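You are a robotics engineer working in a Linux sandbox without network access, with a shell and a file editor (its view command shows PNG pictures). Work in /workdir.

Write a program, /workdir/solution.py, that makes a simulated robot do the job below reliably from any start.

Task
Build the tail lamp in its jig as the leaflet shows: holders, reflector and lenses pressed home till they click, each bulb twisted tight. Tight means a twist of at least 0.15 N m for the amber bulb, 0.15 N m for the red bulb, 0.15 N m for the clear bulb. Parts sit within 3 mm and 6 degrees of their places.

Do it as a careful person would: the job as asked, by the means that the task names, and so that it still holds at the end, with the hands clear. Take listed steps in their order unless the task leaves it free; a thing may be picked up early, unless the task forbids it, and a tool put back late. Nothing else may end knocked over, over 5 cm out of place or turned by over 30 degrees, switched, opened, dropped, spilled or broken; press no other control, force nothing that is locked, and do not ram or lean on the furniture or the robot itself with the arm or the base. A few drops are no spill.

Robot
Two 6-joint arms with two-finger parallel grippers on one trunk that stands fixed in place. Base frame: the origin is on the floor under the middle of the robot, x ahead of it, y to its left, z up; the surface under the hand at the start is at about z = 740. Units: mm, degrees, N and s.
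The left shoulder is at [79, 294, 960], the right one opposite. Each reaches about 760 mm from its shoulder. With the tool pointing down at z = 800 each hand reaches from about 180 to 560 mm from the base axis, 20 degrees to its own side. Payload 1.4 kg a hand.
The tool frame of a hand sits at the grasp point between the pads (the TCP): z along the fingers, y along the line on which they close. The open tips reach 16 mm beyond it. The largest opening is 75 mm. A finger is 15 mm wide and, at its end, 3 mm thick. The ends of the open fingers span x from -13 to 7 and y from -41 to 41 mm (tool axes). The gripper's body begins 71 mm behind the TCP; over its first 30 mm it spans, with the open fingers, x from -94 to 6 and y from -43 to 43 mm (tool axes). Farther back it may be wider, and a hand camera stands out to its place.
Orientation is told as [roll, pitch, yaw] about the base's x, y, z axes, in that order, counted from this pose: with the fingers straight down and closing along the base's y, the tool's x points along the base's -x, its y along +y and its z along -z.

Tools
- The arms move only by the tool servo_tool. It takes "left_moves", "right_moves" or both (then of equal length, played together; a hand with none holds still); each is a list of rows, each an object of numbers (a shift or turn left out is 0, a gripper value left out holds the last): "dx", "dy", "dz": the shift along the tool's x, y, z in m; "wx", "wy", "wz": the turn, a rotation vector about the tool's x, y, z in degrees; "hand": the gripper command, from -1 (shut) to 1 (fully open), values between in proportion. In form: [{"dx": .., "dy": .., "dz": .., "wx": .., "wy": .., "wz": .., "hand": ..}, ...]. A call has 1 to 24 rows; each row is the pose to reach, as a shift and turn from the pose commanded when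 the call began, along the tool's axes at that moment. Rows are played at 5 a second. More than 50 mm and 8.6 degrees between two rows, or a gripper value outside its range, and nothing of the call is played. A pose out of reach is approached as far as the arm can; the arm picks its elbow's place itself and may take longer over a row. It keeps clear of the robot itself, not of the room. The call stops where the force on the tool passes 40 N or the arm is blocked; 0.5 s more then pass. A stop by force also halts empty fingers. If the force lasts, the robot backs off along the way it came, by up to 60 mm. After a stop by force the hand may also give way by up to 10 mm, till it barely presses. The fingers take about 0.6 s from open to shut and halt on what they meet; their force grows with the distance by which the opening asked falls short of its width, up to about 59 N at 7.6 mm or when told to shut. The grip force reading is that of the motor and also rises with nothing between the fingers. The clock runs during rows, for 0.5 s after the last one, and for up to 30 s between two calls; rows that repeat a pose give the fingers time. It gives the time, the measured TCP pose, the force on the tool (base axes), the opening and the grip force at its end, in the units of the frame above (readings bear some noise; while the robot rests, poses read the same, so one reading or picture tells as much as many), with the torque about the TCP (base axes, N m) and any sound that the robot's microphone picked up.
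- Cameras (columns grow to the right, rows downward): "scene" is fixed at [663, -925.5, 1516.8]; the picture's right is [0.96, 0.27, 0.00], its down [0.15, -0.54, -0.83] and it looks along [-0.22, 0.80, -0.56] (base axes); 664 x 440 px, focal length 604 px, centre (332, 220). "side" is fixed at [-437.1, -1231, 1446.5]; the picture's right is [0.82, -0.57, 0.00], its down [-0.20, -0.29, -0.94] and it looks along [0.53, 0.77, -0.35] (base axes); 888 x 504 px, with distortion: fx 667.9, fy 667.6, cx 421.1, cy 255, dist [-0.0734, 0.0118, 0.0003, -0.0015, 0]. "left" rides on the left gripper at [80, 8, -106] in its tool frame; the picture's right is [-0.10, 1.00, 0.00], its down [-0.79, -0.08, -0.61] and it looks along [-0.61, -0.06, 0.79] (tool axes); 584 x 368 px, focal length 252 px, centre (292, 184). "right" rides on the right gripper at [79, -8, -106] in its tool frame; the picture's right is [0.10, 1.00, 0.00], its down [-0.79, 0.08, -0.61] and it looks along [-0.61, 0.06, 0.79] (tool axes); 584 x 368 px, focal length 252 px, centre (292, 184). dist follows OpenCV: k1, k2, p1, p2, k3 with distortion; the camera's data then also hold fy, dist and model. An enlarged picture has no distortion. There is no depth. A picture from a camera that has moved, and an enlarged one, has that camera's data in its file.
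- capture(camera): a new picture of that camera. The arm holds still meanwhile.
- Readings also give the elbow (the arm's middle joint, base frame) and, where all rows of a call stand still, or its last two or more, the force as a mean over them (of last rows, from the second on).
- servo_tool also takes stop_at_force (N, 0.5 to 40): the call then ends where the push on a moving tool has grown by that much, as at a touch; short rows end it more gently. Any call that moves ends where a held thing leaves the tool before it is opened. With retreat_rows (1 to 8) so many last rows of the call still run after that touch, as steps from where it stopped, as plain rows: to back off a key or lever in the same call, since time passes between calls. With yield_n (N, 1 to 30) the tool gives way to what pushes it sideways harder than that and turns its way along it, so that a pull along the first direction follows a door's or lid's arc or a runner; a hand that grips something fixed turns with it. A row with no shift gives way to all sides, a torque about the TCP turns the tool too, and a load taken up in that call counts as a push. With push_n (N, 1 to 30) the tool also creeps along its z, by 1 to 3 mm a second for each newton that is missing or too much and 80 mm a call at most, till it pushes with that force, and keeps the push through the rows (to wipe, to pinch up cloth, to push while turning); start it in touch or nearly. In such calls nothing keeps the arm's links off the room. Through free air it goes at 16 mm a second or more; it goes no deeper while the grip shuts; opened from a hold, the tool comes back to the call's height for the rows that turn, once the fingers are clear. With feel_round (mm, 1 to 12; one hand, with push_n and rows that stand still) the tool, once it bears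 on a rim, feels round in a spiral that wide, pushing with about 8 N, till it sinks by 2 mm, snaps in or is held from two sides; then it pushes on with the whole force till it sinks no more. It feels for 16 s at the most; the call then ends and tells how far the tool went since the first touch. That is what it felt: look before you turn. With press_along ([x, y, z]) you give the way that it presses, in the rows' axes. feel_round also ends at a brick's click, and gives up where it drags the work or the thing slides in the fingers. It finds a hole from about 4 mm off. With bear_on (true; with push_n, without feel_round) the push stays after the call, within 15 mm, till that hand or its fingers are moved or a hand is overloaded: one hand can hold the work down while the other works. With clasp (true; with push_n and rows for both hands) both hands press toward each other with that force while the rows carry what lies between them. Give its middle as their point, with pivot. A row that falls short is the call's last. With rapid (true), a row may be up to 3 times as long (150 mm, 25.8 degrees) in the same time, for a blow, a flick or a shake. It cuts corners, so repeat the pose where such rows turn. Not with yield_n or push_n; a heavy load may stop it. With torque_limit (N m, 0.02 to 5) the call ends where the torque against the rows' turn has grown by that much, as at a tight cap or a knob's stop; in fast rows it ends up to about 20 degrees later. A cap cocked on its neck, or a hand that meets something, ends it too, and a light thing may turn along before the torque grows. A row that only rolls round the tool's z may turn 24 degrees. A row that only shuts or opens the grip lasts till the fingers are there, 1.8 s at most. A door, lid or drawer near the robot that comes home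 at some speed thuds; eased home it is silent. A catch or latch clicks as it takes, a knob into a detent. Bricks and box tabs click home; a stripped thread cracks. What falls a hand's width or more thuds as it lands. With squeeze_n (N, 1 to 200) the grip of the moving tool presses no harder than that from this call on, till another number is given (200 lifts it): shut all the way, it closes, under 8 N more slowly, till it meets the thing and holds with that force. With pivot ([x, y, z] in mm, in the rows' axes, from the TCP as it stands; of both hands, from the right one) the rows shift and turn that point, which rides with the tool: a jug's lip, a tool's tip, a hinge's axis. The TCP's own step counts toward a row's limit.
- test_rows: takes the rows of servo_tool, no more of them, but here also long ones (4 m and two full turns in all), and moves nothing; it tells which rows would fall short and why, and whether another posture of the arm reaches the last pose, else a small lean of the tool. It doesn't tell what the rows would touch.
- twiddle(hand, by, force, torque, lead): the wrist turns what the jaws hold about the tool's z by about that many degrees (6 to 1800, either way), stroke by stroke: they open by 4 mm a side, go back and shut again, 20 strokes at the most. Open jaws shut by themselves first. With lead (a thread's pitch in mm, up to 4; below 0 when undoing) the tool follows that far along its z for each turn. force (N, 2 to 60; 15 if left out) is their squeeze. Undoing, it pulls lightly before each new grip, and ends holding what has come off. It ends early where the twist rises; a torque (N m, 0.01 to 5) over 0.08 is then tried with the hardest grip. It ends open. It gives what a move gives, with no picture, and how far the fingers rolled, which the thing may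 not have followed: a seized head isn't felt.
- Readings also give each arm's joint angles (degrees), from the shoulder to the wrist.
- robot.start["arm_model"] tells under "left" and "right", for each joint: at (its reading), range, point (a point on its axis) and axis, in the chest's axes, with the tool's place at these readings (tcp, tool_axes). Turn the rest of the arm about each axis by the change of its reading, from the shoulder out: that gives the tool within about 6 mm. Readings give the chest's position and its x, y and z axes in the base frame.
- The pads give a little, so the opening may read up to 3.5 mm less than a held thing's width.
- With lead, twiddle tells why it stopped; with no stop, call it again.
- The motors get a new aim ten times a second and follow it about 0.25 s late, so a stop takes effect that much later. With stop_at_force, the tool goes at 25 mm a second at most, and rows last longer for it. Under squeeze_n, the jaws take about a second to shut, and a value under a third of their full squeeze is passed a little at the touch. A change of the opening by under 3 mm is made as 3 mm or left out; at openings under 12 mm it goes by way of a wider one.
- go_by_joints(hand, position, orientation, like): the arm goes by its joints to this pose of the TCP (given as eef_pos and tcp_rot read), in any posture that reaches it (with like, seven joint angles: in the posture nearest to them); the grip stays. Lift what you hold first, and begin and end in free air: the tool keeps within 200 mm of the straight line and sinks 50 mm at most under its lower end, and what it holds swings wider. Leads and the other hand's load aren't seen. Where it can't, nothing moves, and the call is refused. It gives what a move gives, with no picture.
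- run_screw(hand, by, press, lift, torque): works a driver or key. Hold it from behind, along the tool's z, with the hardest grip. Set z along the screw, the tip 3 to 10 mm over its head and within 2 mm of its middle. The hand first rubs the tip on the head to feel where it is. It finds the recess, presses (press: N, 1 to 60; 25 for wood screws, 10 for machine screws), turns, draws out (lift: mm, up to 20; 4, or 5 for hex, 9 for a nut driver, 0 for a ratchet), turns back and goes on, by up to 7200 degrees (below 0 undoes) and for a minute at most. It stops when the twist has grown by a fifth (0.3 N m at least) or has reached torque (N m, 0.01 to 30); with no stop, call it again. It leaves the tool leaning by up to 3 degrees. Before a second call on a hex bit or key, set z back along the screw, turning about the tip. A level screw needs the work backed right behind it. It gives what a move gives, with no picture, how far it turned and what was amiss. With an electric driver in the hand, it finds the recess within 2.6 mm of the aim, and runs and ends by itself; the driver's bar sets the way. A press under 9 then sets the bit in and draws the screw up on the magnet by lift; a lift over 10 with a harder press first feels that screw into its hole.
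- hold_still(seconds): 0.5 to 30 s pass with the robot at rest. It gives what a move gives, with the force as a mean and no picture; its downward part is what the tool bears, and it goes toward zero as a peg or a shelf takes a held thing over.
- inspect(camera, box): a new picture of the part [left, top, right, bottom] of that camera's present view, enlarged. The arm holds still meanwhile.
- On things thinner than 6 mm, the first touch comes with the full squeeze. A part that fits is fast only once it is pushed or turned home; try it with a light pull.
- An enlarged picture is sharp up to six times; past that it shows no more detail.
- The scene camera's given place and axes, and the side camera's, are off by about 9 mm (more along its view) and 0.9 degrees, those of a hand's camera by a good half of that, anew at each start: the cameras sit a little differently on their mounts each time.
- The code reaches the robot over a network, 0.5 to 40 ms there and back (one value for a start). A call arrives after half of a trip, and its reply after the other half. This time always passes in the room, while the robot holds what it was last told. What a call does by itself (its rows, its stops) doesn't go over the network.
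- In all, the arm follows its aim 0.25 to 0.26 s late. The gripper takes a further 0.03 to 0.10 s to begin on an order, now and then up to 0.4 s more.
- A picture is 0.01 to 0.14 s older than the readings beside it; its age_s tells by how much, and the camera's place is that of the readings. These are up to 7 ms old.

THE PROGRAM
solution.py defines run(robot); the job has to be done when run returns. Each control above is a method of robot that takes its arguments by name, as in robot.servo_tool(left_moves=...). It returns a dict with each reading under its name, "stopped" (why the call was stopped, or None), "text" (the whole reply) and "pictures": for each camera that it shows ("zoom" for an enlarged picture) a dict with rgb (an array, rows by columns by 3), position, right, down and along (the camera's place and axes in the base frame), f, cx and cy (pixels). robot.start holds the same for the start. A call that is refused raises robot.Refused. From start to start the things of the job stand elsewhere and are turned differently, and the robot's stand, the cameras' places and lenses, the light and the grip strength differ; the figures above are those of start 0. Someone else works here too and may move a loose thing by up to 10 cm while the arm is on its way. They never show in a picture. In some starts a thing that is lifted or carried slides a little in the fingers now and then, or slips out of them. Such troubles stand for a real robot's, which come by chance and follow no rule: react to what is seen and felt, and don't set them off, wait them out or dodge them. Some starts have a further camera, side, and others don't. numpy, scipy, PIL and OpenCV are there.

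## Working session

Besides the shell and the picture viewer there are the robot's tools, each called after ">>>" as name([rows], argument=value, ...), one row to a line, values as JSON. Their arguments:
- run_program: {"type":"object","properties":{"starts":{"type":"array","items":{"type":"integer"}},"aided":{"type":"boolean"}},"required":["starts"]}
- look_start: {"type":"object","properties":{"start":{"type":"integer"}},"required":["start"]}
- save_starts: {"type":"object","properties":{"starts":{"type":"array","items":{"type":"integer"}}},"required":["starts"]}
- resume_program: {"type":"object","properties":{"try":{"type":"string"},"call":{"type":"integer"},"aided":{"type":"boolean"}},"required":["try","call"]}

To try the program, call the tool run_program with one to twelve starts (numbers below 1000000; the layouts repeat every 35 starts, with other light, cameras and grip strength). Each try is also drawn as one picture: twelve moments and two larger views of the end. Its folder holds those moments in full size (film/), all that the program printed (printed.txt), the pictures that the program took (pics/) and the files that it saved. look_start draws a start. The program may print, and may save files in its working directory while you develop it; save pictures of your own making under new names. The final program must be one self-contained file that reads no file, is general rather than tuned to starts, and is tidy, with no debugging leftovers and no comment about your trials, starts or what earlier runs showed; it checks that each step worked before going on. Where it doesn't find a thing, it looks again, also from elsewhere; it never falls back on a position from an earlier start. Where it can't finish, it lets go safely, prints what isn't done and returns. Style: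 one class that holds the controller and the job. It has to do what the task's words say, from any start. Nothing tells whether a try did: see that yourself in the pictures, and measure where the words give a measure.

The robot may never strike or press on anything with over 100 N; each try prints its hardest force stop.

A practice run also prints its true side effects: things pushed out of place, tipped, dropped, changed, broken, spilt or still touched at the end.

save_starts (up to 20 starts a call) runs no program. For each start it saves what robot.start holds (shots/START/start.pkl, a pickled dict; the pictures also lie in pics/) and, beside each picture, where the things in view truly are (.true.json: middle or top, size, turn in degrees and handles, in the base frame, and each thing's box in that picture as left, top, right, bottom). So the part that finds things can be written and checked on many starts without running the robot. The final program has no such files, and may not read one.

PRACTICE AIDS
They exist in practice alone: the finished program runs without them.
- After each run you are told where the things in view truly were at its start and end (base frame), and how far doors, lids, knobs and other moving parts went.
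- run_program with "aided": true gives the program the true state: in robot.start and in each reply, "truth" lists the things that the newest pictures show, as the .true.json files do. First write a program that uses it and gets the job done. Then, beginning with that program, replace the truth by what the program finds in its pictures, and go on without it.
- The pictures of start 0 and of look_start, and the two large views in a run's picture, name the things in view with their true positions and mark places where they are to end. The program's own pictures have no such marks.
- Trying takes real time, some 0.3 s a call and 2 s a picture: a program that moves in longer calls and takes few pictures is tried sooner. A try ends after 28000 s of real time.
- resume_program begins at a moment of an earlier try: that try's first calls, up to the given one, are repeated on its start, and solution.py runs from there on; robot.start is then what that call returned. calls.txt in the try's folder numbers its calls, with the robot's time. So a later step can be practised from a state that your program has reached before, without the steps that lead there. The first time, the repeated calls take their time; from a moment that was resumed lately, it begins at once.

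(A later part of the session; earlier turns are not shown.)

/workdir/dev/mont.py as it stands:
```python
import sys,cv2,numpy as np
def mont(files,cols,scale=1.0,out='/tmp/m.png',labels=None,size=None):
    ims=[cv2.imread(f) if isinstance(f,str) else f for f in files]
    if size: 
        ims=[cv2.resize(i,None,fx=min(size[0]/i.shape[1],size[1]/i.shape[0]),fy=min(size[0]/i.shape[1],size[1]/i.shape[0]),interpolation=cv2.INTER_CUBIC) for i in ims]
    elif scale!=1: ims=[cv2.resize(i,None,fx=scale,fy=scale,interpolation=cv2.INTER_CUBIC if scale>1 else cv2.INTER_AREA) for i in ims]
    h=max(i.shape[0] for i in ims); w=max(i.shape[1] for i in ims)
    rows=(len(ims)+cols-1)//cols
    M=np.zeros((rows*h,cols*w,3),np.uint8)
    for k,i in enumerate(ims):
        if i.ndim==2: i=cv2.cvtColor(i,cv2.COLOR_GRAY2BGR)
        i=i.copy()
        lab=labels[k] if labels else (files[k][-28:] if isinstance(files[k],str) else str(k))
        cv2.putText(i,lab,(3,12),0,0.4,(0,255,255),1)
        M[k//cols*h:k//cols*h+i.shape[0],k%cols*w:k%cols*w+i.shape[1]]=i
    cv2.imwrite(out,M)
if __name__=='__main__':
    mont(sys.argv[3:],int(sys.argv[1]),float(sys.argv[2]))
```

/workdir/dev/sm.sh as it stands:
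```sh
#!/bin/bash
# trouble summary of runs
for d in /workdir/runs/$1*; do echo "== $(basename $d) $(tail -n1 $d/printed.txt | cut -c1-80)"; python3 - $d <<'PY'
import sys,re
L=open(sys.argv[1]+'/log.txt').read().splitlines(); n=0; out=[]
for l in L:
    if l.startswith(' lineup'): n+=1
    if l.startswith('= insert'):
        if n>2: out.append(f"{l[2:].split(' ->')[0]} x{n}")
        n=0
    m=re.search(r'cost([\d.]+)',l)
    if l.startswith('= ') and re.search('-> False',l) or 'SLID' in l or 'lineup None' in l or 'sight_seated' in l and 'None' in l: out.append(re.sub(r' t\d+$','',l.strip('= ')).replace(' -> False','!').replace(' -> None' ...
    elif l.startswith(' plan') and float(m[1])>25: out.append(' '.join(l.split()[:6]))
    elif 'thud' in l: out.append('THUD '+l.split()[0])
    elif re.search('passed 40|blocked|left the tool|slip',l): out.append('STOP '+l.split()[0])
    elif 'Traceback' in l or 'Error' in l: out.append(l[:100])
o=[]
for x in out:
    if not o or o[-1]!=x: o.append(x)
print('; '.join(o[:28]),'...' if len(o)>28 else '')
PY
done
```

>>> run_program(starts=[2,3,7,8,9,10], aided=true)

```text
start 2: the program ran to its end; ended at 773 s after 702 calls; force stops 0; side effects: none; picture: runs/031_start2/film.png
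truly, at the start (base frame, mm): tail lamp housing middle [282.0, 54.0, 752.0], turned 77.0 degrees; green bulb holder middle [327.0, -329.0, 765.0], turned -34.0 degrees; blue bulb holder middle [548.0, -127.0, 755.0], turned -16.0 degrees; yellow bulb holder middle [396.0, -89.0, 763.0], turned -98.0 degrees; amber bulb middle [543.0, -209.0, 751.0], turned -165.0 degrees; red bulb middle [553.0, -24.0, 751.0], turned -26.0 degrees; clear bulb middle [270.0, -160.0, 751.0], turned -63.0 degrees; red reflector middle [256.0, -266.0, 747.0], turned 134.0 degrees; amber lens middle [427.0, 314.0, 768.0], turned 69.0 degrees; red lens middle [514.0, 221.0, 768.0], turned 116.0 degrees; clear lens middle [358.0, 230.0, 768.0], turned -171.0 degrees; bulb board middle [416.0, -322.0, 751.0], turned -91.0 degrees; tail lamp leaflet middle [730.0, 13.0, 873.0], turned -84.0 degrees
truly, at the end (base frame, mm): tail lamp housing middle [450.0, 1.0, 760.0], turned -90.0 degrees; green bulb holder middle [450.0, 87.0, 769.0], turned -32.0 degrees; blue bulb holder middle [450.0, 25.0, 769.0], turned 0.0 degrees; yellow bulb holder middle [450.0, -37.0, 769.0], turned 42.0 degrees; amber bulb middle [450.0, 87.0, 792.0], turned -178.0 degrees; red bulb middle [450.0, 25.0, 792.0], turned 58.0 degrees; clear bulb middle [450.0, -37.0, 792.0], turned 66.0 degrees; red reflector middle [450.0, -93.0, 773.0], turned -90.0 degrees; amber lens middle [450.0, 87.0, 795.0], turned 0.0 degrees; red lens middle [450.0, 25.0, 795.0], turned 1.0 degrees; clear lens middle [450.0, -37.0, 795.0], turned 90.0 degrees; bulb board middle [416.0, -322.0, 751.0], turned -91.0 degrees; orange lead middle [277.0, -555.0, 743.0]; white lead middle [366.0, -555.0, 743.0]; green lead middle [454.0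, -555.0, 743.0]; orange plug middle [298.0, -653.0, 747.0], turned -180.0 degrees
The tail lamp is built.

start 3: the program ran to its end; ended at 942 s after 832 calls; force stops 3, the hardest at 40 N; side effects: none; picture: runs/031_start3/film.png
truly, at the start (base frame, mm): tail lamp housing middle [339.0, 69.0, 752.0], turned 99.0 degrees; green bulb holder middle [273.0, -183.0, 755.0], turned 47.0 degrees; blue bulb holder middle [486.0, -95.0, 763.0], turned -174.0 degrees; yellow bulb holder middle [307.0, -372.0, 755.0], turned -9.0 degrees; amber bulb middle [619.0, -266.0, 751.0], turned -56.0 degrees; red bulb middle [631.0, -166.0, 751.0], turned 61.0 degrees; clear bulb middle [472.0, -195.0, 751.0], turned -104.0 degrees; red reflector middle [343.0, -143.0, 747.0], turned -104.0 degrees; amber lens middle [606.0, 173.0, 768.0], turned 12.0 degrees; red lens middle [702.0, 230.0, 768.0], turned 128.0 degrees; clear lens middle [411.0, 293.0, 768.0], turned 43.0 degrees; orange lead middle [327.0, -555.0, 743.0]; white lead middle [416.0, -555.0, 743.0]; orange plug middle [306.0, -653.0, 747.0], turned -180.0 degrees; orange plug middle [348.0, -653.0, 747.0], turned -180.0 degrees; bulb board middle [447.0, -313.0, 751.0], turned -78.0 degrees
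truly, at the end (base frame, mm): tail lamp housing middle [500.0, 1.0, 760.0], turned -90.0 degrees; green bulb holder middle [500.0, 87.0, 769.0], turned 127.0 degrees; blue bulb holder middle [500.0, 25.0, 769.0], turned -56.0 degrees; yellow bulb holder middle [500.0, -37.0, 769.0], turned -60.0 degrees; amber bulb middle [500.0, 87.0, 792.0], turned 93.0 degrees; red bulb middle [500.0, 25.0, 792.0], turned 48.0 degrees; clear bulb middle [500.0, -37.0, 792.0], turned -86.0 degrees; red reflector middle [500.0, -93.0, 773.0], turned -90.0 degrees; amber lens middle [500.0, 87.0, 795.0], turned -90.0 degrees; red lens middle [500.0, 25.0, 795.0], turned 0.0 degrees; clear lens middle [500.0, -37.0, 795.0], turned 0.0 degrees; bulb board middle [447.0, -313.0, 751.0], turned -78.0 degrees; orange lead middle [327.0, -555.0, 743.0]; white lead middle [416.0, -555.0, 743.0]; orange plug middle [306.0, -653.0, 747.0], turned -180.0 degrees; green lead middle [504.0, -555.0, 743.0]
The tail lamp is built.

start 7: the program ran to its end; ended at 1027 s after 943 calls; force stops 0; side effects: none; picture: runs/031_start7/film.png
truly, at the start (base frame, mm): tail lamp housing middle [324.0, 76.0, 752.0], turned -81.0 degrees; green bulb holder middle [505.0, -62.0, 763.0], turned -93.0 degrees; blue bulb holder middle [608.0, -83.0, 755.0], turned 143.0 degrees; yellow bulb holder middle [415.0, 35.0, 755.0], turned -38.0 degrees; amber bulb middle [288.0, -302.0, 751.0], turned 175.0 degrees; red bulb middle [307.0, -408.0, 751.0], turned -19.0 degrees; clear bulb middle [361.0, -153.0, 751.0], turned 138.0 degrees; red reflector middle [602.0, -202.0, 747.0], turned 29.0 degrees; amber lens middle [605.0, 95.0, 768.0], turned -90.0 degrees; red lens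 middle [567.0, 228.0, 768.0], turned -155.0 degrees; clear lens middle [416.0, 258.0, 768.0], turned -29.0 degrees; bulb board middle [459.0, -285.0, 751.0], turned -93.0 degrees; orange lead middle [327.0, -555.0, 743.0]; white lead middle [415.0, -555.0, 743.0]; tail lamp leaflet middle [783.0, -108.0, 873.0], turned -82.0 degrees
truly, at the end (base frame, mm): tail lamp housing middle [500.0, -1.0, 760.0], turned -90.0 degrees; green bulb holder middle [500.0, 85.0, 769.0], turned -126.0 degrees; blue bulb holder middle [500.0, 23.0, 769.0], turned 74.0 degrees; yellow bulb holder middle [500.0, -39.0, 769.0], turned -32.0 degrees; amber bulb middle [500.0, 85.0, 792.0], turned 68.0 degrees; red bulb middle [500.0, 23.0, 792.0], turned 12.0 degrees; clear bulb middle [500.0, -39.0, 792.0], turned 86.0 degrees; red reflector middle [500.0, -95.0, 773.0], turned 90.0 degrees; amber lens middle [340.0, 49.0, 768.0], turned 91.0 degrees; red lens middle [567.0, 228.0, 768.0], turned -155.0 degrees; clear lens middle [416.0, 258.0, 768.0], turned -29.0 degrees; bulb board middle [459.0, -285.0, 751.0], turned -93.0 degrees; orange lead middle [327.0, -555.0, 743.0]; white lead middle [415.0, -555.0, 743.0]; orange plug middle [306.0, -653.0, 747.0], turned -180.0 degrees; green lead middle [503.0, -555.0, 743.0]
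Not done: amber lens, red lens, clear lens

start 8: the program ran to its end; ended at 1152 s after 941 calls; force stops 0; side effects: none; picture: runs/031_start8/film.png
truly, at the start (base frame, mm): tail lamp housing middle [308.0, -39.0, 752.0], turned -86.0 degrees; green bulb holder middle [428.0, -106.0, 755.0], turned -32.0 degrees; blue bulb holder middle [545.0, -14.0, 763.0], turned 93.0 degrees; yellow bulb holder middle [440.0, -464.0, 755.0], turned 12.0 degrees; amber bulb middle [583.0, -216.0, 751.0], turned 113.0 degrees; red bulb middle [430.0, -286.0, 761.0], turned -10.0 degrees; clear bulb middle [455.0, -234.0, 751.0], turned -81.0 degrees; red reflector middle [313.0, -244.0, 747.0], turned 22.0 degrees; amber lens middle [459.0, 341.0, 768.0], turned -79.0 degrees; red lens middle [387.0, 138.0, 768.0], turned 150.0 degrees; clear lens middle [616.0, 319.0, 768.0], turned -140.0 degrees; orange lead middle [327.0, -605.0, 743.0]; white lead middle [415.0, -605.0, 743.0]; bulb board middle [449.0, -325.0, 751.0], turned -90.0 degrees; orange plug middle [306.0, -703.0, 747.0], turned -180.0 degrees; orange plug middle [348.0, -703.0, 747.0], turned 180.0 degrees
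truly, at the end (base frame, mm): tail lamp housing middle [499.0, -51.0, 760.0], turned -90.0 degrees; green bulb holder middle [500.0, 35.0, 770.0], turned 160.0 degrees; blue bulb holder middle [499.0, -27.0, 769.0], turned -140.0 degrees; yellow bulb holder middle [499.0, -89.0, 769.0], turned 27.0 degrees; amber bulb middle [500.0, 33.0, 793.0], turned 64.0 degrees; red bulb middle [499.0, -27.0, 792.0], turned 66.0 degrees; clear bulb middle [499.0, -89.0, 792.0], turned 84.0 degrees; red reflector middle [499.0, -145.0, 773.0], turned -90.0 degrees; amber lens middle [264.0, -88.0, 768.0], turned -141.0 degrees; red lens middle [387.0, 138.0, 768.0], turned 150.0 degrees; clear lens middle [616.0, 319.0, 768.0], turned -140.0 degrees; bulb board middle [449.0, -325.0, 751.0], turned -90.0 degrees; orange lead middle [327.0, -605.0, 743.0]; white lead middle [415.0, -605.0, 743.0]; green lead middle [503.0, -605.0, 743.0]
Not done: amber lens, red lens, clear lens

start 9: the program ran to its end; ended at 769 s after 694 calls; force stops 0; side effects: none; picture: runs/031_start9/film.png
truly, at the start (base frame, mm): tail lamp housing middle [314.0, 110.0, 752.0], turned -92.0 degrees; green bulb holder middle [298.0, -117.0, 755.0], turned 45.0 degrees; blue bulb holder middle [544.0, 11.0, 755.0], turned -150.0 degrees; yellow bulb holder middle [480.0, -109.0, 755.0], turned -134.0 degrees; amber bulb middle [475.0, -198.0, 754.0], turned 123.0 degrees; red bulb middle [441.0, -5.0, 759.0], turned -138.0 degrees; clear bulb middle [325.0, -409.0, 751.0], turned -21.0 degrees; red reflector middle [572.0, -78.0, 747.0], turned -77.0 degrees; amber lens middle [562.0, 164.0, 768.0], turned -89.0 degrees; red lens middle [528.0, 276.0, 768.0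], turned 109.0 degrees; clear lens middle [281.0, 342.0, 768.0], turned -137.0 degrees; orange lead middle [277.0, -505.0, 743.0]; white lead middle [366.0, -505.0, 743.0]; orange plug middle [256.0, -603.0, 747.0], turned -180.0 degrees; orange plug middle [298.0, -603.0, 747.0], turned -180.0 degrees; white plug middle [344.0, -603.0, 747.0], turned -180.0 degrees
truly, at the end (base frame, mm): tail lamp housing middle [450.0, 51.0, 760.0], turned -90.0 degrees; green bulb holder middle [450.0, 136.0, 769.0], turned -92.0 degrees; blue bulb holder middle [450.0, 75.0, 769.0], turned 152.0 degrees; yellow bulb holder middle [450.0, 13.0, 769.0], turned 113.0 degrees; amber bulb middle [449.0, 136.0, 793.0], turned 5.0 degrees; red bulb middle [450.0, 75.0, 792.0], turned 129.0 degrees; clear bulb middle [450.0, 13.0, 792.0], turned 6.0 degrees; red reflector middle [450.0, -43.0, 773.0], turned -90.0 degrees; amber lens middle [450.0, 137.0, 795.0], turned 90.0 degrees; red lens middle [450.0, 75.0, 795.0], turned 90.0 degrees; clear lens middle [450.0, 13.0, 795.0], turned -179.0 degrees; bulb board middle [391.0, -257.0, 751.0], turned -109.0 degrees; orange lead middle [277.0, -505.0, 743.0]; white lead middle [366.0, -505.0, 743.0]; green lead middle [454.0, -505.0, 743.0]; orange plug middle [256.0, -603.0, 747.0], turned -180.0 degrees
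The tail lamp is built.

start 10: the program ran to its end; ended at 691 s after 611 calls; force stops 0; side effects: none; picture: runs/031_start10/film.png
truly, at the start (base frame, mm): tail lamp housing middle [251.0, 72.0, 752.0], turned -75.0 degrees; green bulb holder middle [511.0, -115.0, 755.0], turned 170.0 degrees; blue bulb holder middle [405.0, -35.0, 763.0], turned 148.0 degrees; yellow bulb holder middle [244.0, -153.0, 755.0], turned 36.0 degrees; amber bulb middle [470.0, -195.0, 751.0], turned 25.0 degrees; red bulb middle [415.0, -128.0, 759.0], turned 23.0 degrees; clear bulb middle [224.0, -356.0, 751.0], turned 56.0 degrees; red reflector middle [502.0, -51.0, 747.0], turned 118.0 degrees; amber lens middle [312.0, 286.0, 768.0], turned 112.0 degrees; red lens middle [567.0, 133.0, 768.0], turned 26.0 degrees; clear lens middle [470.0, 315.0, 768.0], turned -16.0 degrees; bulb board middle [349.0, -325.0, 751.0], turned -90.0 degrees; tail lamp leaflet middle [689.0, -140.0, 873.0], turned -97.0 degrees
truly, at the end (base frame, mm): tail lamp housing middle [398.0, -51.0, 760.0], turned -90.0 degrees; green bulb holder middle [398.0, 35.0, 769.0], turned -20.0 degrees; blue bulb holder middle [398.0, -27.0, 769.0], turned -62.0 degrees; yellow bulb holder middle [398.0, -89.0, 769.0], turned -106.0 degrees; amber bulb middle [398.0, 35.0, 792.0], turned 46.0 degrees; red bulb middle [398.0, -27.0, 792.0], turned 52.0 degrees; clear bulb middle [398.0, -89.0, 792.0], turned 83.0 degrees; red reflector middle [398.0, -145.0, 773.0], turned 90.0 degrees; amber lens middle [398.0, 35.0, 795.0], turned 0.0 degrees; red lens middle [398.0, -27.0, 795.0], turned -91.0 degrees; clear lens middle [398.0, -89.0, 795.0], turned -180.0 degrees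; bulb board middle [349.0, -325.0, 751.0], turned -90.0 degrees; orange lead middle [227.0, -605.0, 743.0]; white lead middle [315.0, -605.0, 743.0]; green lead middle [403.0, -605.0, 743.0]; purple lead middle [491.0, -605.0, 743.0]
The tail lamp is built.
```

```bash
cd /workdir; dev/sm.sh 031 | cut -c1-1100; grep -h "lower left.*bulb" runs/031*/log.txt | awk '{print $2}' | tr '\n' ' '
```

```text
== 031_start10 The tail lamp is built.
left_standing housing! #156; plan red bulb right lean78 cost43.2; plan red bulb right lean84 cost36.6; left_standing green holder! #221; left_standing blue holder! #253; left_standing yellow holder! #286; left_standing amber bulb! #315; plan amber bulb right lean-60 cost26.0; SLID amber bulb [ -1.1  -0.3  -0.3  -5.2  -0.1 -15.2] #330; left_standing red bulb! #376; left_standing clear bulb! #421; left_standing reflector! #490; left_standing amber lens! #520; left_standing red lens! #549; left_standing clear lens! #577 
== 031_start2 The tail lamp is built.
left_standing housing! #156; left_standing green holder! #223; left_standing blue holder! #251; left_standing yellow holder! #282; pick yellow holder! #293; left_standing amber bulb! #325; left_standing red bulb! #400; plan red bulb right lean48 cost43.2; left_standing clear bulb! #466; left_standing reflector! #528; SLID reflector [-7.6  1.7 -9.8  0.1 32.5 -0.2] #566; insert reflector x4; insert reflector! #567; install reflector! #567; left_standing reflector! #577; left_standing amber lens! #606; left_standing red lens! #637; left_standing clear lens! #670 
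== 031_start3 The tail lamp is built.
left_standing housing! #156; left_standing green holder! #202; insert green holder x4; left_standing blue holder! #245; left_standing yellow holder! #276; left_standing amber bulb! #307; plan amber bulb right lean60 cost27.3; plan amber bulb right lean66 cost30.6; insert amber bulb! #348; install amber bulb! #348; left_standing amber bulb! #358; left_standing red bulb! #403; plan red bulb right lean96 cost58.2; plan red bulb right lean96 cost60.2; pick red bulb! #419; plan red bulb right lean96 cost26.2; plan red bulb right lean96 cost29.4; pick red bulb! #430; plan red bulb right lean96 cost28.3; plan red bulb right lean96 cost33.4; pick red bulb! #442; plan red bulb right lean96 cost30.3; plan red bulb right lean96 cost28.8; pick red bulb! #453; plan red bulb right lean96 cost31.5; plan red bulb right lean96 cost31.8; left_standing clear bulb! #528; pick clear bulb! #536 ...
== 031_start7 Not done: amber lens, red lens, clear lens
left_standing housing! #156; left_standing green holder! #203; left_standing blue holder! #232; left_standing yellow holder! #265; left_standing amber bulb! #293; left_standing red bulb! #338; left_standing clear bulb! #396; left_standing reflector! #454; SLID reflector [-2.9 -0.4 -0.2  0.5  3.4 -0.5] #508; insert reflector x12; left_standing amber lens! #574; insert amber lens x4; insert amber lens! #616; install amber lens! #616; STOP #632; left_standing amber lens! #635; SLID amber lens [ 2.   3.6  4.4  3.5 -9.2 -1. ] #661; insert amber lens x4; insert amber lens! #674; install amber lens! #674; left_standing amber lens! #684; insert amber lens x4; insert amber lens! #720; install amber lens! #720; left_standing amber lens! #730; SLID amber lens [-6.5  0.3 -4.9  2.   6.7 -0.2] #763; insert amber lens x4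; insert amber lens! #771 ...
== 031_start8 Not done: amber lens, red lens, clear lens
left_standing housing! #156; left_standing green holder! #200; left_standing blue holder! #229; left_standing yellow holder! #258; left_standing amber bulb! #286; plan amber bulb right lean-96 cost27.5; sight_seated housing! #363; sight_seated housing! #366; left_standing red bulb! #369; plan red bulb right lean84 cost26.1; SLID red bulb [ -1.6  -1.6   0.3 -13.4  -5.8   2.8] #386; left_standing clear bulb! #435; left_standing reflector! #498; left_standing amber lens! #527; STOP #541; insert amber lens! #541; install amber lens! #541; sight_seated housing! #544; sight_seated housing! #547; left_standing amber lens! #550; SLID amber lens [ 6.5  0.1 -6.8 -0.3 -2.3  0.6] #570; SLID amber lens [ 2.1 -0.2  1.  -2.8 14.1  0.1] #592; insert amber lens x4; insert amber lens! #597; install amber lens! #597; sight_seated housing! #609; sight_seated housing! #612; left_standing amber lens! #615 ...
== 031_start9 The tail lamp is built.
left_standing housing! #156; left_standing green holder! #200; left_standing blue holder! #230; left_standing yellow holder! #259; left_standing amber bulb! #289; insert amber bulb! #330; install amber bulb! #330; left_standing amber bulb! #342; left_standing red bulb! #385; left_standing clear bulb! #444; insert clear bulb! #469; install clear bulb! #469; left_standing clear bulb! #480; left_standing reflector! #530; left_standing amber lens! #560; SLID amber lens [ 13.4   1.3   1.2   0.8 -39.8   0.9] #578; insert amber lens! #579; install amber lens! #579; left_standing amber lens! #604; left_standing red lens! #632; left_standing clear lens! #661 
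left1.2 left1.6 left2.7 left2.7 left1.7 left2.5 left4.0 left3.1 left4.1 left3.3 left4.3 left2.5 left3.6 left16.4 left2.3 left2.2 left2.9 left2.5 left3.7 left2.7 left2.6 left2.4 left2.6 left3.9 left2.7 left5.4 left2.6 left4.9 left2.5 left1.1 left3.9 left15.1 left3.3 left2.7 left2.3 left17.3 left3.8 left3.0 
```

```bash
cd /workdir; sed -i "s/if l.startswith('= ') and re.search('-> False',l) or/if l.startswith('= ') and re.search('-> False',l) and 'left_standing' not in l or/" dev/sm.sh; sed -n 1,22p runs/031_start10/log.txt | cut -c1-150; grep -n "survey" runs/031_start10/log.txt; awk '/left_standing amber lens/{on=1} on{print; n++} n>75{exit}' runs/031_start7/log.txt | cut -c1-230
```

```text
  #2 t2 r6  at[ 264.1 -328.9  996.1] F[0.6 0.5 0.2] M-0.02 w74.9 g0 
  #4 t5 l8  at[269.5 329.6 959.8] F[ 1.3 -0.5  0.6] M0.0 w0.0 g41 
  #7 t7 l10  at[439.3 331.1 959.4] F[-2.7 -0.3 -0.5] M0.0 w0.0 g40 
  test left hand would fall short: row 3, 4, 5, 6, 7, 8, 9 (row 3: joint 4 at its end (1 is at the shoulder); short by 21.0 mm 
  test left hand would fall short: row 3, 4, 5, 6, 7, 8, 9 (row 3: joint 4 at its end (1 is at the shoulder); short by 21.0 mm 
  test left hand would fall short: row 3, 4, 5, 6, 7, 8, 9 (row 3: joint 4 at its end (1 is at the shoulder); short by 21.0 mm 
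  test left hand would fall short: row 3, 4, 5, 6, 7, 8, 9 (row 3: joint 4 at its end (1 is at the shoulder); short by 21.0 mm 
  test left hand would fall short: row 3, 4, 5, 6, 7, 8, 9 (row 3: joint 4 at its end (1 is at the shoulder); short by 21.0 mm 
  test left hand would fall short: row 3, 4, 5, 6, 7, 8, 9 (row 3: joint 4 at its end (1 is at the shoulder); short by 21.0 mm 
  test left hand would fall short: row 9 (row 9: joint 4 at its end (1 is at the shoulder); short by 41.0 mm and 0.0 degrees; n
  test left hand would fall short: row 9 (row 9: joint 4 at its end (1 is at the shoulder); short by 41.0 mm and 0.0 degrees; n
  test left hand would fall short: row 3, 4 (row 3: joint 4 at its end (1 is at the shoulder); short by 21.0 mm and 1.0 degrees
  test left hand would fall short: row 3, 4 (row 3: joint 4 at its end (1 is at the shoulder); short by 21.0 mm and 1.0 degrees
  test left hand would fall short: row 3, 4 (row 3: joint 4 at its end (1 is at the shoulder); short by 21.0 mm and 1.0 degrees
  test left hand would fall short: row 3, 4 (row 3: joint 4 at its end (1 is at the shoulder); short by 21.0 mm and 1.0 degrees
  test left hand would fall short: row 3, 4 (row 3: joint 4 at its end (1 is at the shoulder); short by 21.0 mm and 1.0 degrees
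  test left hand would fall short: row 3, 4 (row 3: joint 4 at its end (1 is at the shoulder); short by 21.0 mm and 1.0 degrees
  #24 t10 l7  at[402.2 236.9 981.1] F[-2.2 -0.2 -1.5] M0.0 w0.0 g41 
  test left hand would fall short: row 3, 4, 5, 6, 7, 8, 9, 10 (row 3: joint 4 at its end (1 is at the shoulder); short by 9.0 
  test left hand would fall short: row 3, 4, 5, 6, 7, 8, 9, 10 (row 3: joint 4 at its end (1 is at the shoulder); short by 9.0 
  test left hand would fall short: row 3, 4, 5, 6, 7, 8, 9, 10 (row 3: joint 4 at its end (1 is at the shoulder); short by 9.0 
  test left hand would fall short: row 3, 4, 5, 6, 7, 8, 9, 10 (row 3: joint 4 at its end (1 is at the shoulder); short by 9.0 
123:= survey  -> True #156 t76
= left_standing amber lens -> False #574 t592
 plan amber lens left lean-36 cost5.8 final=True skew0 to[498.6  92.5 808.9]
  #576 t596 r14  at[ 264.3 -329.   995.5] F[ 0.2 -0.5  0.3] M-0.01 w75.0 g0 
  #578 t599 l14  at[563.3 116.1 838.9] F[-2.   1.1 -0.6] M-0.02 w74.7 g0 
 accept amber lens True q1.00 at[606.4  97.7 767.2] tilt1 err[ 1.4  2.7 -0.8] ttilt0 #579
= locate amber lens -> True #579 t599
 plan amber lens left lean-36 cost5.8 final=True skew0 to[498.6  92.5 808.9]
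  #581 t601 l6  at[602.2  97.9 842. ] F[-2.6  2.1 -0.5] M-0.02 w74.7 g0 
 refit amber lens q0.97 found0.99 col0.98 n252 d[-1.2 -0.8 -0.7] rot[ 0.1 -1.1 -0.1] #582 true[605.0, 95.0, 768.0] tilt0 mine[605.2  96.9 766.5]
  #583 t603 l4 stop12 at[599.2  96.  813.4] F[-0.7  0.3  0.7] M-0.01 w66.7 g0 
  #584 t605 l7 stop10 at[599.8  95.7 784.3] F[-0.5  0.1  1.5] M0.04 w66.7 g0 
 lower left3.0 None
  #585 t606 l2 stop12 at[598.7  97.6 780.5] F[ 0.5 -0.3  0.2] M0.03 w66.7 g0 
  #586 t608 l1 sque30.0 at[599.   97.1 780.3] F[0.1 0.  7.3] M-0.02 w55.5 g27 
  #587 t609 l3  at[599.4  97.4 838.2] F[-0.6 -0.6 -1.5] M-0.01 w55.5 g26 
= pick amber lens -> True #587 t609
  #589 t614 l24  at[496.9  92.9 879.2] F[-0.7 -0.2 -0.2] M-0.03 w55.5 g26 
 refit amber lens q0.28 found0.46 col0.61 n179 d[-0.4  0.1 -0.2] rot[0.  2.5 0.1] #590 true[496.0, 84.0, 851.0] tilt3 mine[496.   86.2 865.2]
 refit jig q0.37 found0.82 col0.46 n653 d[ 1.3  2.8 -0.7] rot[ 0.1 -0.   0. ] #590 
 lineup amber lens est[-3.3 -2.2 72. ] tilt3 err[ 0.6  0.8 14.8] ttilt3 #590
  #591 t616 l2 stop12 at[500.3  96.5 878.4] F[-1.2 -0.3 -0.6] M0.01 w55.5 g27 
  #592 t619 l6 stop12 at[499.5  95.2 821.8] F[-2.1  2.   6.2] M0.05 w55.5 g26 
  #593 t620 l2 stop12 at[499.9  94.6 821.1] F[-0.4  2.8 12.5] M-0.04 w55.5 g26 
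  #594 t620 l1  at[500.4  95.2 825.3] F[ 0.  -0.8 -0.4] M0.0 w55.5 g27 
 refit amber lens q0.28 found0.54 col0.52 n174 d[-0.3  0.5  1.4] rot[ 0.1 -0.3  0.2] #595 true[500.0, 87.0, 797.0] tilt1 mine[500.   88.4 813.3]
 refit jig q0.27 found0.76 col0.36 n421 d[ 0.9  0.3 -0.1] rot[ 0.3 -0.3 -0.1] #595 
 lineup amber lens est[ 0.6  2.1 19.8] tilt3 err[-0.5  1.1 16.6] ttilt1 #595
  #596 t622 l3  at[501.4  96.1 879.3] F[-0.4  0.2  0.1] M-0.04 w55.5 g26 
  #597 t623 l2 stop12 at[498.6  93.2 880.3] F[-2.6  0.3 -0.4] M0.03 w55.5 g26 
  #598 t626 l6 stop12 at[499.5  92.6 823.1] F[-1.2  1.9  5.6] M-0.02 w55.5 g26 
  #599 t627 l2 stop12 at[500.   92.2 821.6] F[-2.9  3.9  9.4] M-0.01 w55.5 g26 
  #600 t628 l2 stop12 at[499.7  92.1 820.8] F[-2.3  5.9 15.5] M0.01 w55.2 g26 
  #601 t629 l1  at[500.   92.  825.1] F[-0.9  0.6 -2.2] M0.01 w55.5 g26 
 refit amber lens q0.25 found0.49 col0.52 n170 d[-0.4  0.5  2.2] rot[0.  0.4 0. ] #602 true[500.0, 85.0, 797.0] tilt3 mine[499.4  86.  813.5]
 refit jig q0.27 found0.76 col0.36 n434 d[ 0.2  0.4 -1. ] rot[ 0.2 -0.1 -0.2] #602 
 lineup amber lens est[ 0.7 -0.5 20.8] tilt1 err[ 0.6  0.5 17.6] ttilt3 #602
  #603 t630 l3  at[501.5  92.2 872.1] F[ 0.  -0.3 -0.8] M0.02 w55.5 g27 
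  #604 t631 l2 stop12 at[499.5  94.3 873.7] F[ 2.3 -0.2 -0.9] M0.01 w55.5 g27 
  #605 t632 l2 stop12 at[499.1  92.3 875.9] F[ 3.6 -0.6 -0.6] M-0.01 w55.5 g26 
  #606 t635 l6 stop12 at[499.2  91.  821.7] F[-0.3  3.  10.3] M0.0 w55.5 g26 
  #607 t636 l2 stop12 at[499.6  91.6 820.3] F[-1.4  5.8 17. ] M0.01 w55.5 g26 
  #608 t637 l1  at[500.   91.1 824.2] F[-0.3  1.1  1.9] M0.02 w55.5 g27 
 refit amber lens q0.27 found0.50 col0.55 n176 d[-0.4  0.5  0.7] rot[-0.1  1.5  0.1] #609 true[500.0, 84.0, 796.0] tilt2 mine[499.4  84.8 811.2]
 refit jig q0.26 found0.72 col0.36 n413 d[ 0.3  0.1 -1.2] rot[ 0.3 -0.2 -0.2] #609 
 lineup amber lens est[ 0.7 -1.3 18.8] tilt1 err[ 0.6 -0.3 16.6] ttilt2 #609
  #610 t639 l3  at[502.8  91.8 874.2] F[-0.1  0.5 -0.9] M0.0 w55.5 g27 
  #611 t640 l2 stop12 at[498.6  94.5 874.9] F[ 3.3 -1.4 -0.3] M0.03 w55.5 g26 
  #612 t640 l2 stop12 at[498.6  93.8 876.1] F[ 1.1 -0.1  0.1] M0.0 w55.5 g26 
  #613 t644 l6 stop12 at[498.8  92.5 822.4] F[-0.8  3.   6.8] M0.03 w55.5 g26 
  #614 t645 l2 stop12 at[499.1  92.3 821.1] F[-2.4  4.1 11.5] M0.06 w55.2 g27 
  #615 t645 l1  at[500.4  91.9 825. ] F[ 0.   0.5 -1.1] M-0.02 w55.5 g26 
  #616 t646 l3  at[503.3  91.1 895.5] F[ 0.1 -0.6 -1.2] M0.03 w55.5 g26 
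= insert amber lens -> False #616 t646
= install amber lens -> False #616 t646
 plan amber lens left lean-36 cost8.5 final=False skew0 to[355.    6.2 783.6]
  #618 t650 l10  at[354.8   5.7 839.8] F[-1.8  0.4 -0.3] M-0.02 w55.2 g26 
 refit amber lens q0.27 found0.39 col0.69 n176 d[-0.5  0.5  2.1] rot[-0.3  1.6 -0.4] #619 true[354.0, 2.0, 811.0] tilt4 mine[354.3   0.1 828.1]
  #620 t652 l5 stop12 at[356.9   4.  795.5] F[-1.4  1.2  3.8] M-0.03 w55.2 g26 
  #621 t653 l5 stop7 at[358.6  -1.9 795.9] F[ 0.6 -0.5 -0.2] M-0.02 w55.2 g26 stopped in row 3 (left hand): FORCE
  #622 t655 l6 stop7 at[358.8  -1.9 795.7] F[-0.2  0.7  3.2] M0.01 w55.2 g26 stopped in row 3 (left hand): FORCE
 lower left19.0 amber lens
  #623 t656 l3  at[360.9  -2.8 853.6] F[ 0.  -0.4 -1.1] M-0.04 w55.2 g26 
= set_down amber lens -> None #623 t656
 plan amber lens left lean-36 cost8.5 final=False skew0 to[355.  -53.8 783.6]
  #625 t658 l4  at[353.3 -51.8 840.1] F[-1.   0.6 -1. ] M0.0 w55.2 g26 
 refit amber lens q0.26 found0.38 col0.68 n177 d[-0.5  0.8  1.8] rot[-0.3  2.  -0.1] #626 true[351.0, -56.0, 811.0] tilt5 mine[352.6 -57.5 827.8]
  #627 t660 l5 stop12 at[356.6 -56.6 796.8] F[-1.2  1.7  2.2] M0.01 w55.2 g26 
  #628 t662 l5 stop7 at[358.6 -64.2 796.2] F[-1.3  1.2  2.5] M-0.02 w55.2 g26 stopped in row 4 (left hand): FORCE
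  #629 t663 l6 stop7 at[358.5 -64.5 796.1] F[0.3 0.4 3.1] M0.03 w55.2 g26 stopped in row 3 (left hand): FORCE
 lower left19.1 amber lens
  #630 t664 l3  at[360.  -65.6 856. ] F[ 0.1 -0.6 -0.6] M-0.02 w55.2 g27 
= set_down amber lens -> None #630 t664
 plan amber lens left lean-36 cost8.5 final=False skew0 to[340.   51.2 783.6]
  #632 t666 l6  at[357.6 -52.9 854.1] F[ 1.8 -1.3 -0.1] M0.04 w25.4 g0 stopped in row 1 (left hand): the held thing left the tool; the commanded pose is now the measured one
= set_down amber lens -> None #632 t666
  #634 t668 l11  at[454.3  32.8 873.2] F[-2.7  1.2 -1. ] M-0.05 w75.0 g0 
```

```bash
cd /workdir; for s in 7 8 9; do echo == $s; awk '/left_standing reflector/{on=1} on' runs/031_start$s/log.txt | grep "lineup\|SLID\|= pick\|left the tool\|= insert\|thud\|accept amber" | sed 's/est\[[^]]*\]//' | cut -c1-110 | head -62; done
```

```text
== 7
= pick reflector -> True #464 t471
 lineup reflector  tilt0 err[ 0.3 -6.1 -1.4] ttilt3 #467
 lineup reflector  tilt1 err[ 0.1 -0.1 -0.4] ttilt2 #470
 lineup reflector  tilt1 err[ 1.5 -7.6  0.4] ttilt1 #474
 lineup reflector  tilt1 err[ 0.1 -2.8 -2.4] ttilt8 #486
 lineup reflector  tilt2 err[ 0.4 -5.3 -3. ] ttilt9 #490
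 lineup reflector  tilt11 err[ 0.3 -1.  -0.4] ttilt8 #502
 SLID reflector [-2.9 -0.4 -0.2  0.5  3.4 -0.5] #508
 lineup reflector  tilt4 err[ 1.6 -2.2 -1. ] ttilt2 #508
 lineup reflector  tilt1 err[ 0.2 -4.4 -1.7] ttilt4 #514
 lineup reflector  tilt1 err[ 0.6 -4.4 -3. ] ttilt9 #526
 lineup reflector  tilt1 err[ 0.6 -2.9 -2.8] ttilt8 #538
 lineup reflector  tilt6 err[ 1.4 -4.2 -0.7] ttilt3 #550
 lineup reflector  tilt4 err[ 1.  -0.7 -0.6] ttilt1 #562
= insert reflector -> True #571 t589
 accept amber lens True q1.00 at[606.4  97.7 767.2] tilt1 err[ 1.4  2.7 -0.8] ttilt0 #579
= pick amber lens -> True #587 t609
 lineup amber lens  tilt3 err[ 0.6  0.8 14.8] ttilt3 #590
 lineup amber lens  tilt3 err[-0.5  1.1 16.6] ttilt1 #595
 lineup amber lens  tilt1 err[ 0.6  0.5 17.6] ttilt3 #602
 lineup amber lens  tilt1 err[ 0.6 -0.3 16.6] ttilt2 #609
= insert amber lens -> False #616 t646
  #632 t666 l6  at[357.6 -52.9 854.1] F[ 1.8 -1.3 -0.1] M0.04 w25.4 g0 stopped in row 1 (left hand): the held 
 accept amber lens True q0.63 at[ 302.3 -134.   761.6] tilt2 err[-1.7 -5.  -6.4] ttilt90 #638
 accept amber lens True q0.60 at[ 305.5 -138.8  763. ] tilt1 err[ 1.5 -9.8 -5. ] ttilt90 #641
= pick amber lens -> True #648 t682
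 lineup amber lens  tilt1 err[ 0.8 -5.3 -2.3] ttilt90 #654
 SLID amber lens [ 2.   3.6  4.4  3.5 -9.2 -1. ] #661
 lineup amber lens  tilt9 err[-3.2 -6.  -4.9] ttilt92 #661
 lineup amber lens  tilt8 err[ -4.7 -13.4  -4. ] ttilt91 #667
 lineup amber lens  tilt8 err[ -5.1  -9.9 -12.5] ttilt91 #673
= insert amber lens -> False #674 t712
 accept amber lens True q0.74 at[345.1  60.9 772.8] tilt1 err[-3.9  1.9  4.8] ttilt90 #687
= pick amber lens -> True #694 t737
 lineup amber lens  tilt1 err[-4.8  1.2  0.6] ttilt90 #697
 lineup amber lens  tilt0 err[-3.4  0.3  0.1] ttilt91 #702
 lineup amber lens  tilt0 err[-3.6  0.2  0.2] ttilt90 #708
 lineup amber lens  tilt0 err[-3.7  0.2 -0.3] ttilt91 #714
= insert amber lens -> False #720 t768
 accept amber lens True q0.84 at[341.4  48.5 767.5] tilt1 err[-3.6  1.5 -0.5] ttilt90 #733
= pick amber lens -> True #740 t793
 lineup amber lens  tilt1 err[ 0.1  0.9 -2. ] ttilt91 #743
 lineup amber lens  tilt1 err[ 0.2 -2.4 -1.9] ttilt89 #748
 lineup amber lens  tilt0 err[-0.3  1.1 -2.4] ttilt90 #754
 SLID amber lens [-6.5  0.3 -4.9  2.   6.7 -0.2] #763
 lineup amber lens  tilt7 err[-2.7  1.2 -0.6] ttilt90 #763
= insert amber lens -> False #771 t828
 accept amber lens True q0.87 at[335.1  49.6 769.7] tilt2 err[-3.9  2.6  1.7] ttilt90 #785
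= pick amber lens -> True #792 t852
 lineup amber lens  tilt0 err[-4.4 -0.5  0.6] ttilt89 #795
 lineup amber lens  tilt0 err[-3.4 -0.9  0.1] ttilt90 #800
 lineup amber lens  tilt0 err[-3.9 -1.3 -0.6] ttilt89 #806
 lineup amber lens  tilt0 err[-4.2 -0.4 -1.2] ttilt90 #813
= insert amber lens -> False #819 t885
 accept amber lens True q0.84 at[341.   49.  767.9] tilt3 err[-3.   2.  -0.1] ttilt90 #833
= pick amber lens -> True #840 t910
 lineup amber lens  tilt3 err[-0.5 -0.2  0. ] ttilt90 #843
 lineup amber lens  tilt0 err[ 0.1  0.2 -0.2] ttilt87 #848
 lineup amber lens  tilt1 err[ 0.3 -0.6 -0.1] ttilt87 #854
 lineup amber lens  tilt0 err[ 0.4 -0.6 -0.5] ttilt87 #860
= insert amber lens -> False #866 t940
 accept amber lens True q0.80 at[336.6  46.8 767.8] tilt4 err[-3.4  1.8 -0.2] ttilt90 #880
== 8
= pick reflector -> True #508 t535
 lineup reflector  tilt2 err[ 0.9 -0.5  0.1] ttilt1 #511
 lineup reflector  tilt1 err[-0.3 -0.6 -0.6] ttilt2 #514
= insert reflector -> True #524 t553
 accept amber lens True q0.99 at[457.2 346.8 762.5] tilt1 err[-1.8  5.8 -5.5] ttilt0 #532
= pick amber lens -> True #539 t574
  #541 t577 l24  at[389.6 293.6 861.6] F[-0.3  0.6  0.1] M-0.03 w25.0 g0 stopped in row 8 (left hand): the hel
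= insert amber lens -> False #541 t577
 accept amber lens True q0.68 at[445.1 347.7 766.7] tilt2 err[-5.9  2.7 -1.3] ttilt90 #553
 accept amber lens True q0.68 at[447.  349.9 765.4] tilt3 err[-4.   4.9 -2.6] ttilt90 #556
= pick amber lens -> True #564 t603
 SLID amber lens [ 6.5  0.1 -6.8 -0.3 -2.3  0.6] #570
 lineup amber lens  tilt2 err[-1.2  0.6 -5.2] ttilt91 #570
 lineup amber lens  tilt5 err[-0.3 -0.1 -3.7] ttilt93 #576
 lineup amber lens  tilt4 err[-1.9  0.9 -4.4] ttilt94 #583
 SLID amber lens [ 2.1 -0.2  1.  -2.8 14.1  0.1] #592
 lineup amber lens  tilt3 err[-2.3  0.4 -4.8] ttilt93 #592
= insert amber lens -> False #597 t643
 accept amber lens True q0.79 at[351.4  -2.1 766.4] tilt1 err[-1.6  0.9 -1.6] ttilt90 #618
= pick amber lens -> True #625 t689
 lineup amber lens  tilt2 err[-0.  -3.1  0.5] ttilt88 #630
 lineup amber lens  tilt1 err[ 0.7 -2.5 -0.7] ttilt90 #635
 lineup amber lens  tilt5 err[ 0.4 -3.8  1. ] ttilt90 #646
 lineup amber lens  tilt3 err[ 0.7 -2.5  1.1] ttilt91 #657
= insert amber lens -> False #663 t740
 SLID amber lens [ 3.3 -0.  -6.8  0.7  4.6  1. ] #670
 accept amber lens True q0.81 at[352.8   0.5 766.3] tilt1 err[-2.2  1.5 -1.7] ttilt90 #686
= pick amber lens -> True #693 t789
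 lineup amber lens  tilt2 err[ 0.7 -3.8  0.4] ttilt89 #698
 SLID amber lens [-5.9  1.4  1.8  1.   8.9  0.2] #705
 lineup amber lens  tilt11 err[ 0.1 -5.   5.5] ttilt90 #705
 lineup amber lens  tilt1 err[-0.7 -3.8  4.1] ttilt91 #710
 SLID amber lens [ 6.7  0.7 -3.6 -2.2  2.1 -0.6] #718
 lineup amber lens  tilt2 err[-0.4 -1.4 -0.2] ttilt92 #718
= insert amber lens -> False #723 t833
 accept amber lens True q0.74 at[351.3  -5.  766.6] tilt1 err[-2.7  1.  -1.4] ttilt90 #747
= pick amber lens -> True #754 t883
 lineup amber lens  tilt2 err[-0.1 -2.6 -0.3] ttilt89 #759
 lineup amber lens  tilt9 err[-1.2 -3.1  1.3] ttilt91 #764
 lineup amber lens  tilt6 err[-0.4 -2.5 -0.3] ttilt91 #773
 SLID amber lens [-1.8  0.3  1.9 -1.  35.8  0.6] #781
 lineup amber lens  tilt35 err[-1.   3.8  6.6] ttilt92 #781
= insert amber lens -> False #782 t922
 SLID amber lens [  8.2  -0.1  -3.6   0.6 -29.2   0.4] #787
 accept amber lens True q0.49 at[385.3 -45.7 768.7] tilt0 err[ 29.3 -41.7   0.7] ttilt90 #802
 accept amber lens True q0.79 at[354.4  -6.7 764.3] tilt3 err[-1.6 -2.7 -3.7] ttilt90 #805
 accept amber lens True q0.69 at[353.6  -2.9 767.6] tilt4 err[-2.4  1.1 -0.4] ttilt90 #808
= pick amber lens -> True #815 t967
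 SLID amber lens [ 0.7 -0.3 -4.7 -1.8  0.3 -3. ] #820
 lineup amber lens  tilt2 err[ 0.5 -1.1 -0.9] ttilt91 #820
 lineup amber lens  tilt1 err[ 0.4 -1.5 -2.1] ttilt93 #826
 SLID amber lens [ 3.6  2.2 -1.8  1.8 -2.2  1.4] #834
 lineup amber lens  tilt3 err[ 1.6  0.4 -5.4] ttilt93 #834
 lineup amber lens  tilt1 err[ 2.6 -0.3 -4.6] ttilt91 #839
= insert amber lens -> False #845 t1001
 accept amber lens True q0.77 at[354.6  -6.  769.5] tilt1 err[-1.4  2.   1.5] ttilt90 #866
= pick amber lens -> True #873 t1048
 lineup amber lens  tilt1 err[-1.5 -2.4  0.3] ttilt89 #878
 lineup amber lens  tilt1 err[-0.4 -3.1 -0.1] ttilt89 #883
 lineup amber lens  tilt1 err[-1.7 -3.3 -0.1] ttilt90 #889
 lineup amber lens  tilt1 err[-1.4 -2.3 -0.3] ttilt89 #900
= insert amber lens -> False #906 t1094
== 9
= pick reflector -> True #542 t580
 lineup reflector  tilt0 err[ 1.9 -0.6 -2.1] ttilt2 #545
 lineup reflector  tilt1 err[ 1.5 -0.8 -0.8] ttilt2 #548
= insert reflector -> True #557 t595
 accept amber lens True q0.94 at[565.  166.2 766.4] tilt1 err[ 3.   2.2 -1.6] ttilt0 #565
= pick amber lens -> True #572 t617
 SLID amber lens [ 13.4   1.3   1.2   0.8 -39.8   0.9] #578
 lineup amber lens  tilt40 err[-0.8 -0.6  9.2] ttilt2 #578
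= insert amber lens -> False #579 t628
 accept amber lens True q0.98 at[296.8  65.6 767.6] tilt0 err[-1.2  0.6 -0.4] ttilt0 #607
= pick amber lens -> True #614 t673
 lineup amber lens  tilt0 err[-0.7  0.2 -2.2] ttilt1 #617
 lineup amber lens  tilt1 err[-1.  -0.5 -1.9] ttilt1 #620
= insert amber lens -> True #629 t690
= pick red lens -> True #642 t706
 lineup red lens  tilt1 err[ 0.3  1.1 -0.1] ttilt1 #645
 lineup red lens  tilt1 err[ 0.1  1.5 -0.3] ttilt2 #648
= insert red lens -> True #658 t724
= pick clear lens -> True #671 t741
 lineup clear lens  tilt2 err[0.5 1.4 1.3] ttilt1 #674
 lineup clear lens  tilt1 err[-0.1  2.2  2.9] ttilt1 #677
= insert clear lens -> True #687 t760
```

```bash
cd /workdir; python3 dev/mont.py 3 1 runs/031_start7/ov/{467,474,486,590,595,694}.png runs/031_start9/ov/578.png runs/031_start8/ov/{570,630}.png 2>&1 | tail -1; ls runs/031_start7/ov | tr '\n' ' ' | cut -c1-900; ls runs/031_start7/pics | grep png | awk -F_ '$1>630 && $1<900' | tr '\n' ' '
```

```text
AttributeError: 'NoneType' object has no attribute 'shape'
162.png 169.png 183.png 191.png 194.png 203.png 209.png 216.png 220.png 232.png 240.png 248.png 251.png 265.png 271.png 278.png 281.png 293.png 299.png 307.png 310.png 319.png 338.png 346.png 354.png 357.png 367.png 379.png 396.png 404.png 412.png 415.png 424.png 436.png 454.png 460.png 467.png 470.png 474.png 486.png 490.png 502.png 506.png 508.png 511.png 513.png 514.png 526.png 538.png 550.png 562.png 574.png 582.png 590.png 595.png 602.png 609.png 619.png 626.png 635.png 644.png 651.png 653.png 654.png 659.png 661.png 667.png 673.png 677.png 684.png 690.png 697.png 702.png 708.png 714.png 723.png 730.png 736.png 743.png 748.png 754.png 761.png 763.png 774.png 782.png 788.png 795.png 800.png 806.png 813.png 822.png 830.png 836.png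 843.png 848.png 854.png 860.png 869.png 877.png 883.png 891.png 893.png 901.png 910.png 919.png 931.png 939.png 
638_left.png 643_left.png 650_left.png 658_left.png 668_zoom.png 675_zoom.png 684_zoom.png 688_zoom.png 691_zoom.png 694_zoom.png 701_left.png 703_zoom.png 709_left.png 711_zoom.png 717_left.png 724_left.png 728_zoom.png 735_zoom.png 738_zoom.png 741_zoom.png 748_left.png 754_left.png 760_left.png 766_left.png 775_zoom.png 782_zoom.png 786_zoom.png 789_zoom.png 796_left.png 801_left.png 807_left.png 814_left.png 816_zoom.png 828_zoom.png 836_zoom.png 839_zoom.png 842_zoom.png 849_left.png 854_left.png 860_left.png 868_left.png 877_zoom.png 885_zoom.png 888_zoom.png 891_zoom.png 898_left.png 
```

```bash
cd /workdir; python3 dev/mont.py 3 1 runs/031_start7/ov/{467,474,486,590,595,690}.png runs/031_start9/ov/578.png runs/031_start8/ov/{570,630}.png 2>&1 | tail -1
```

```text
(no output)
```

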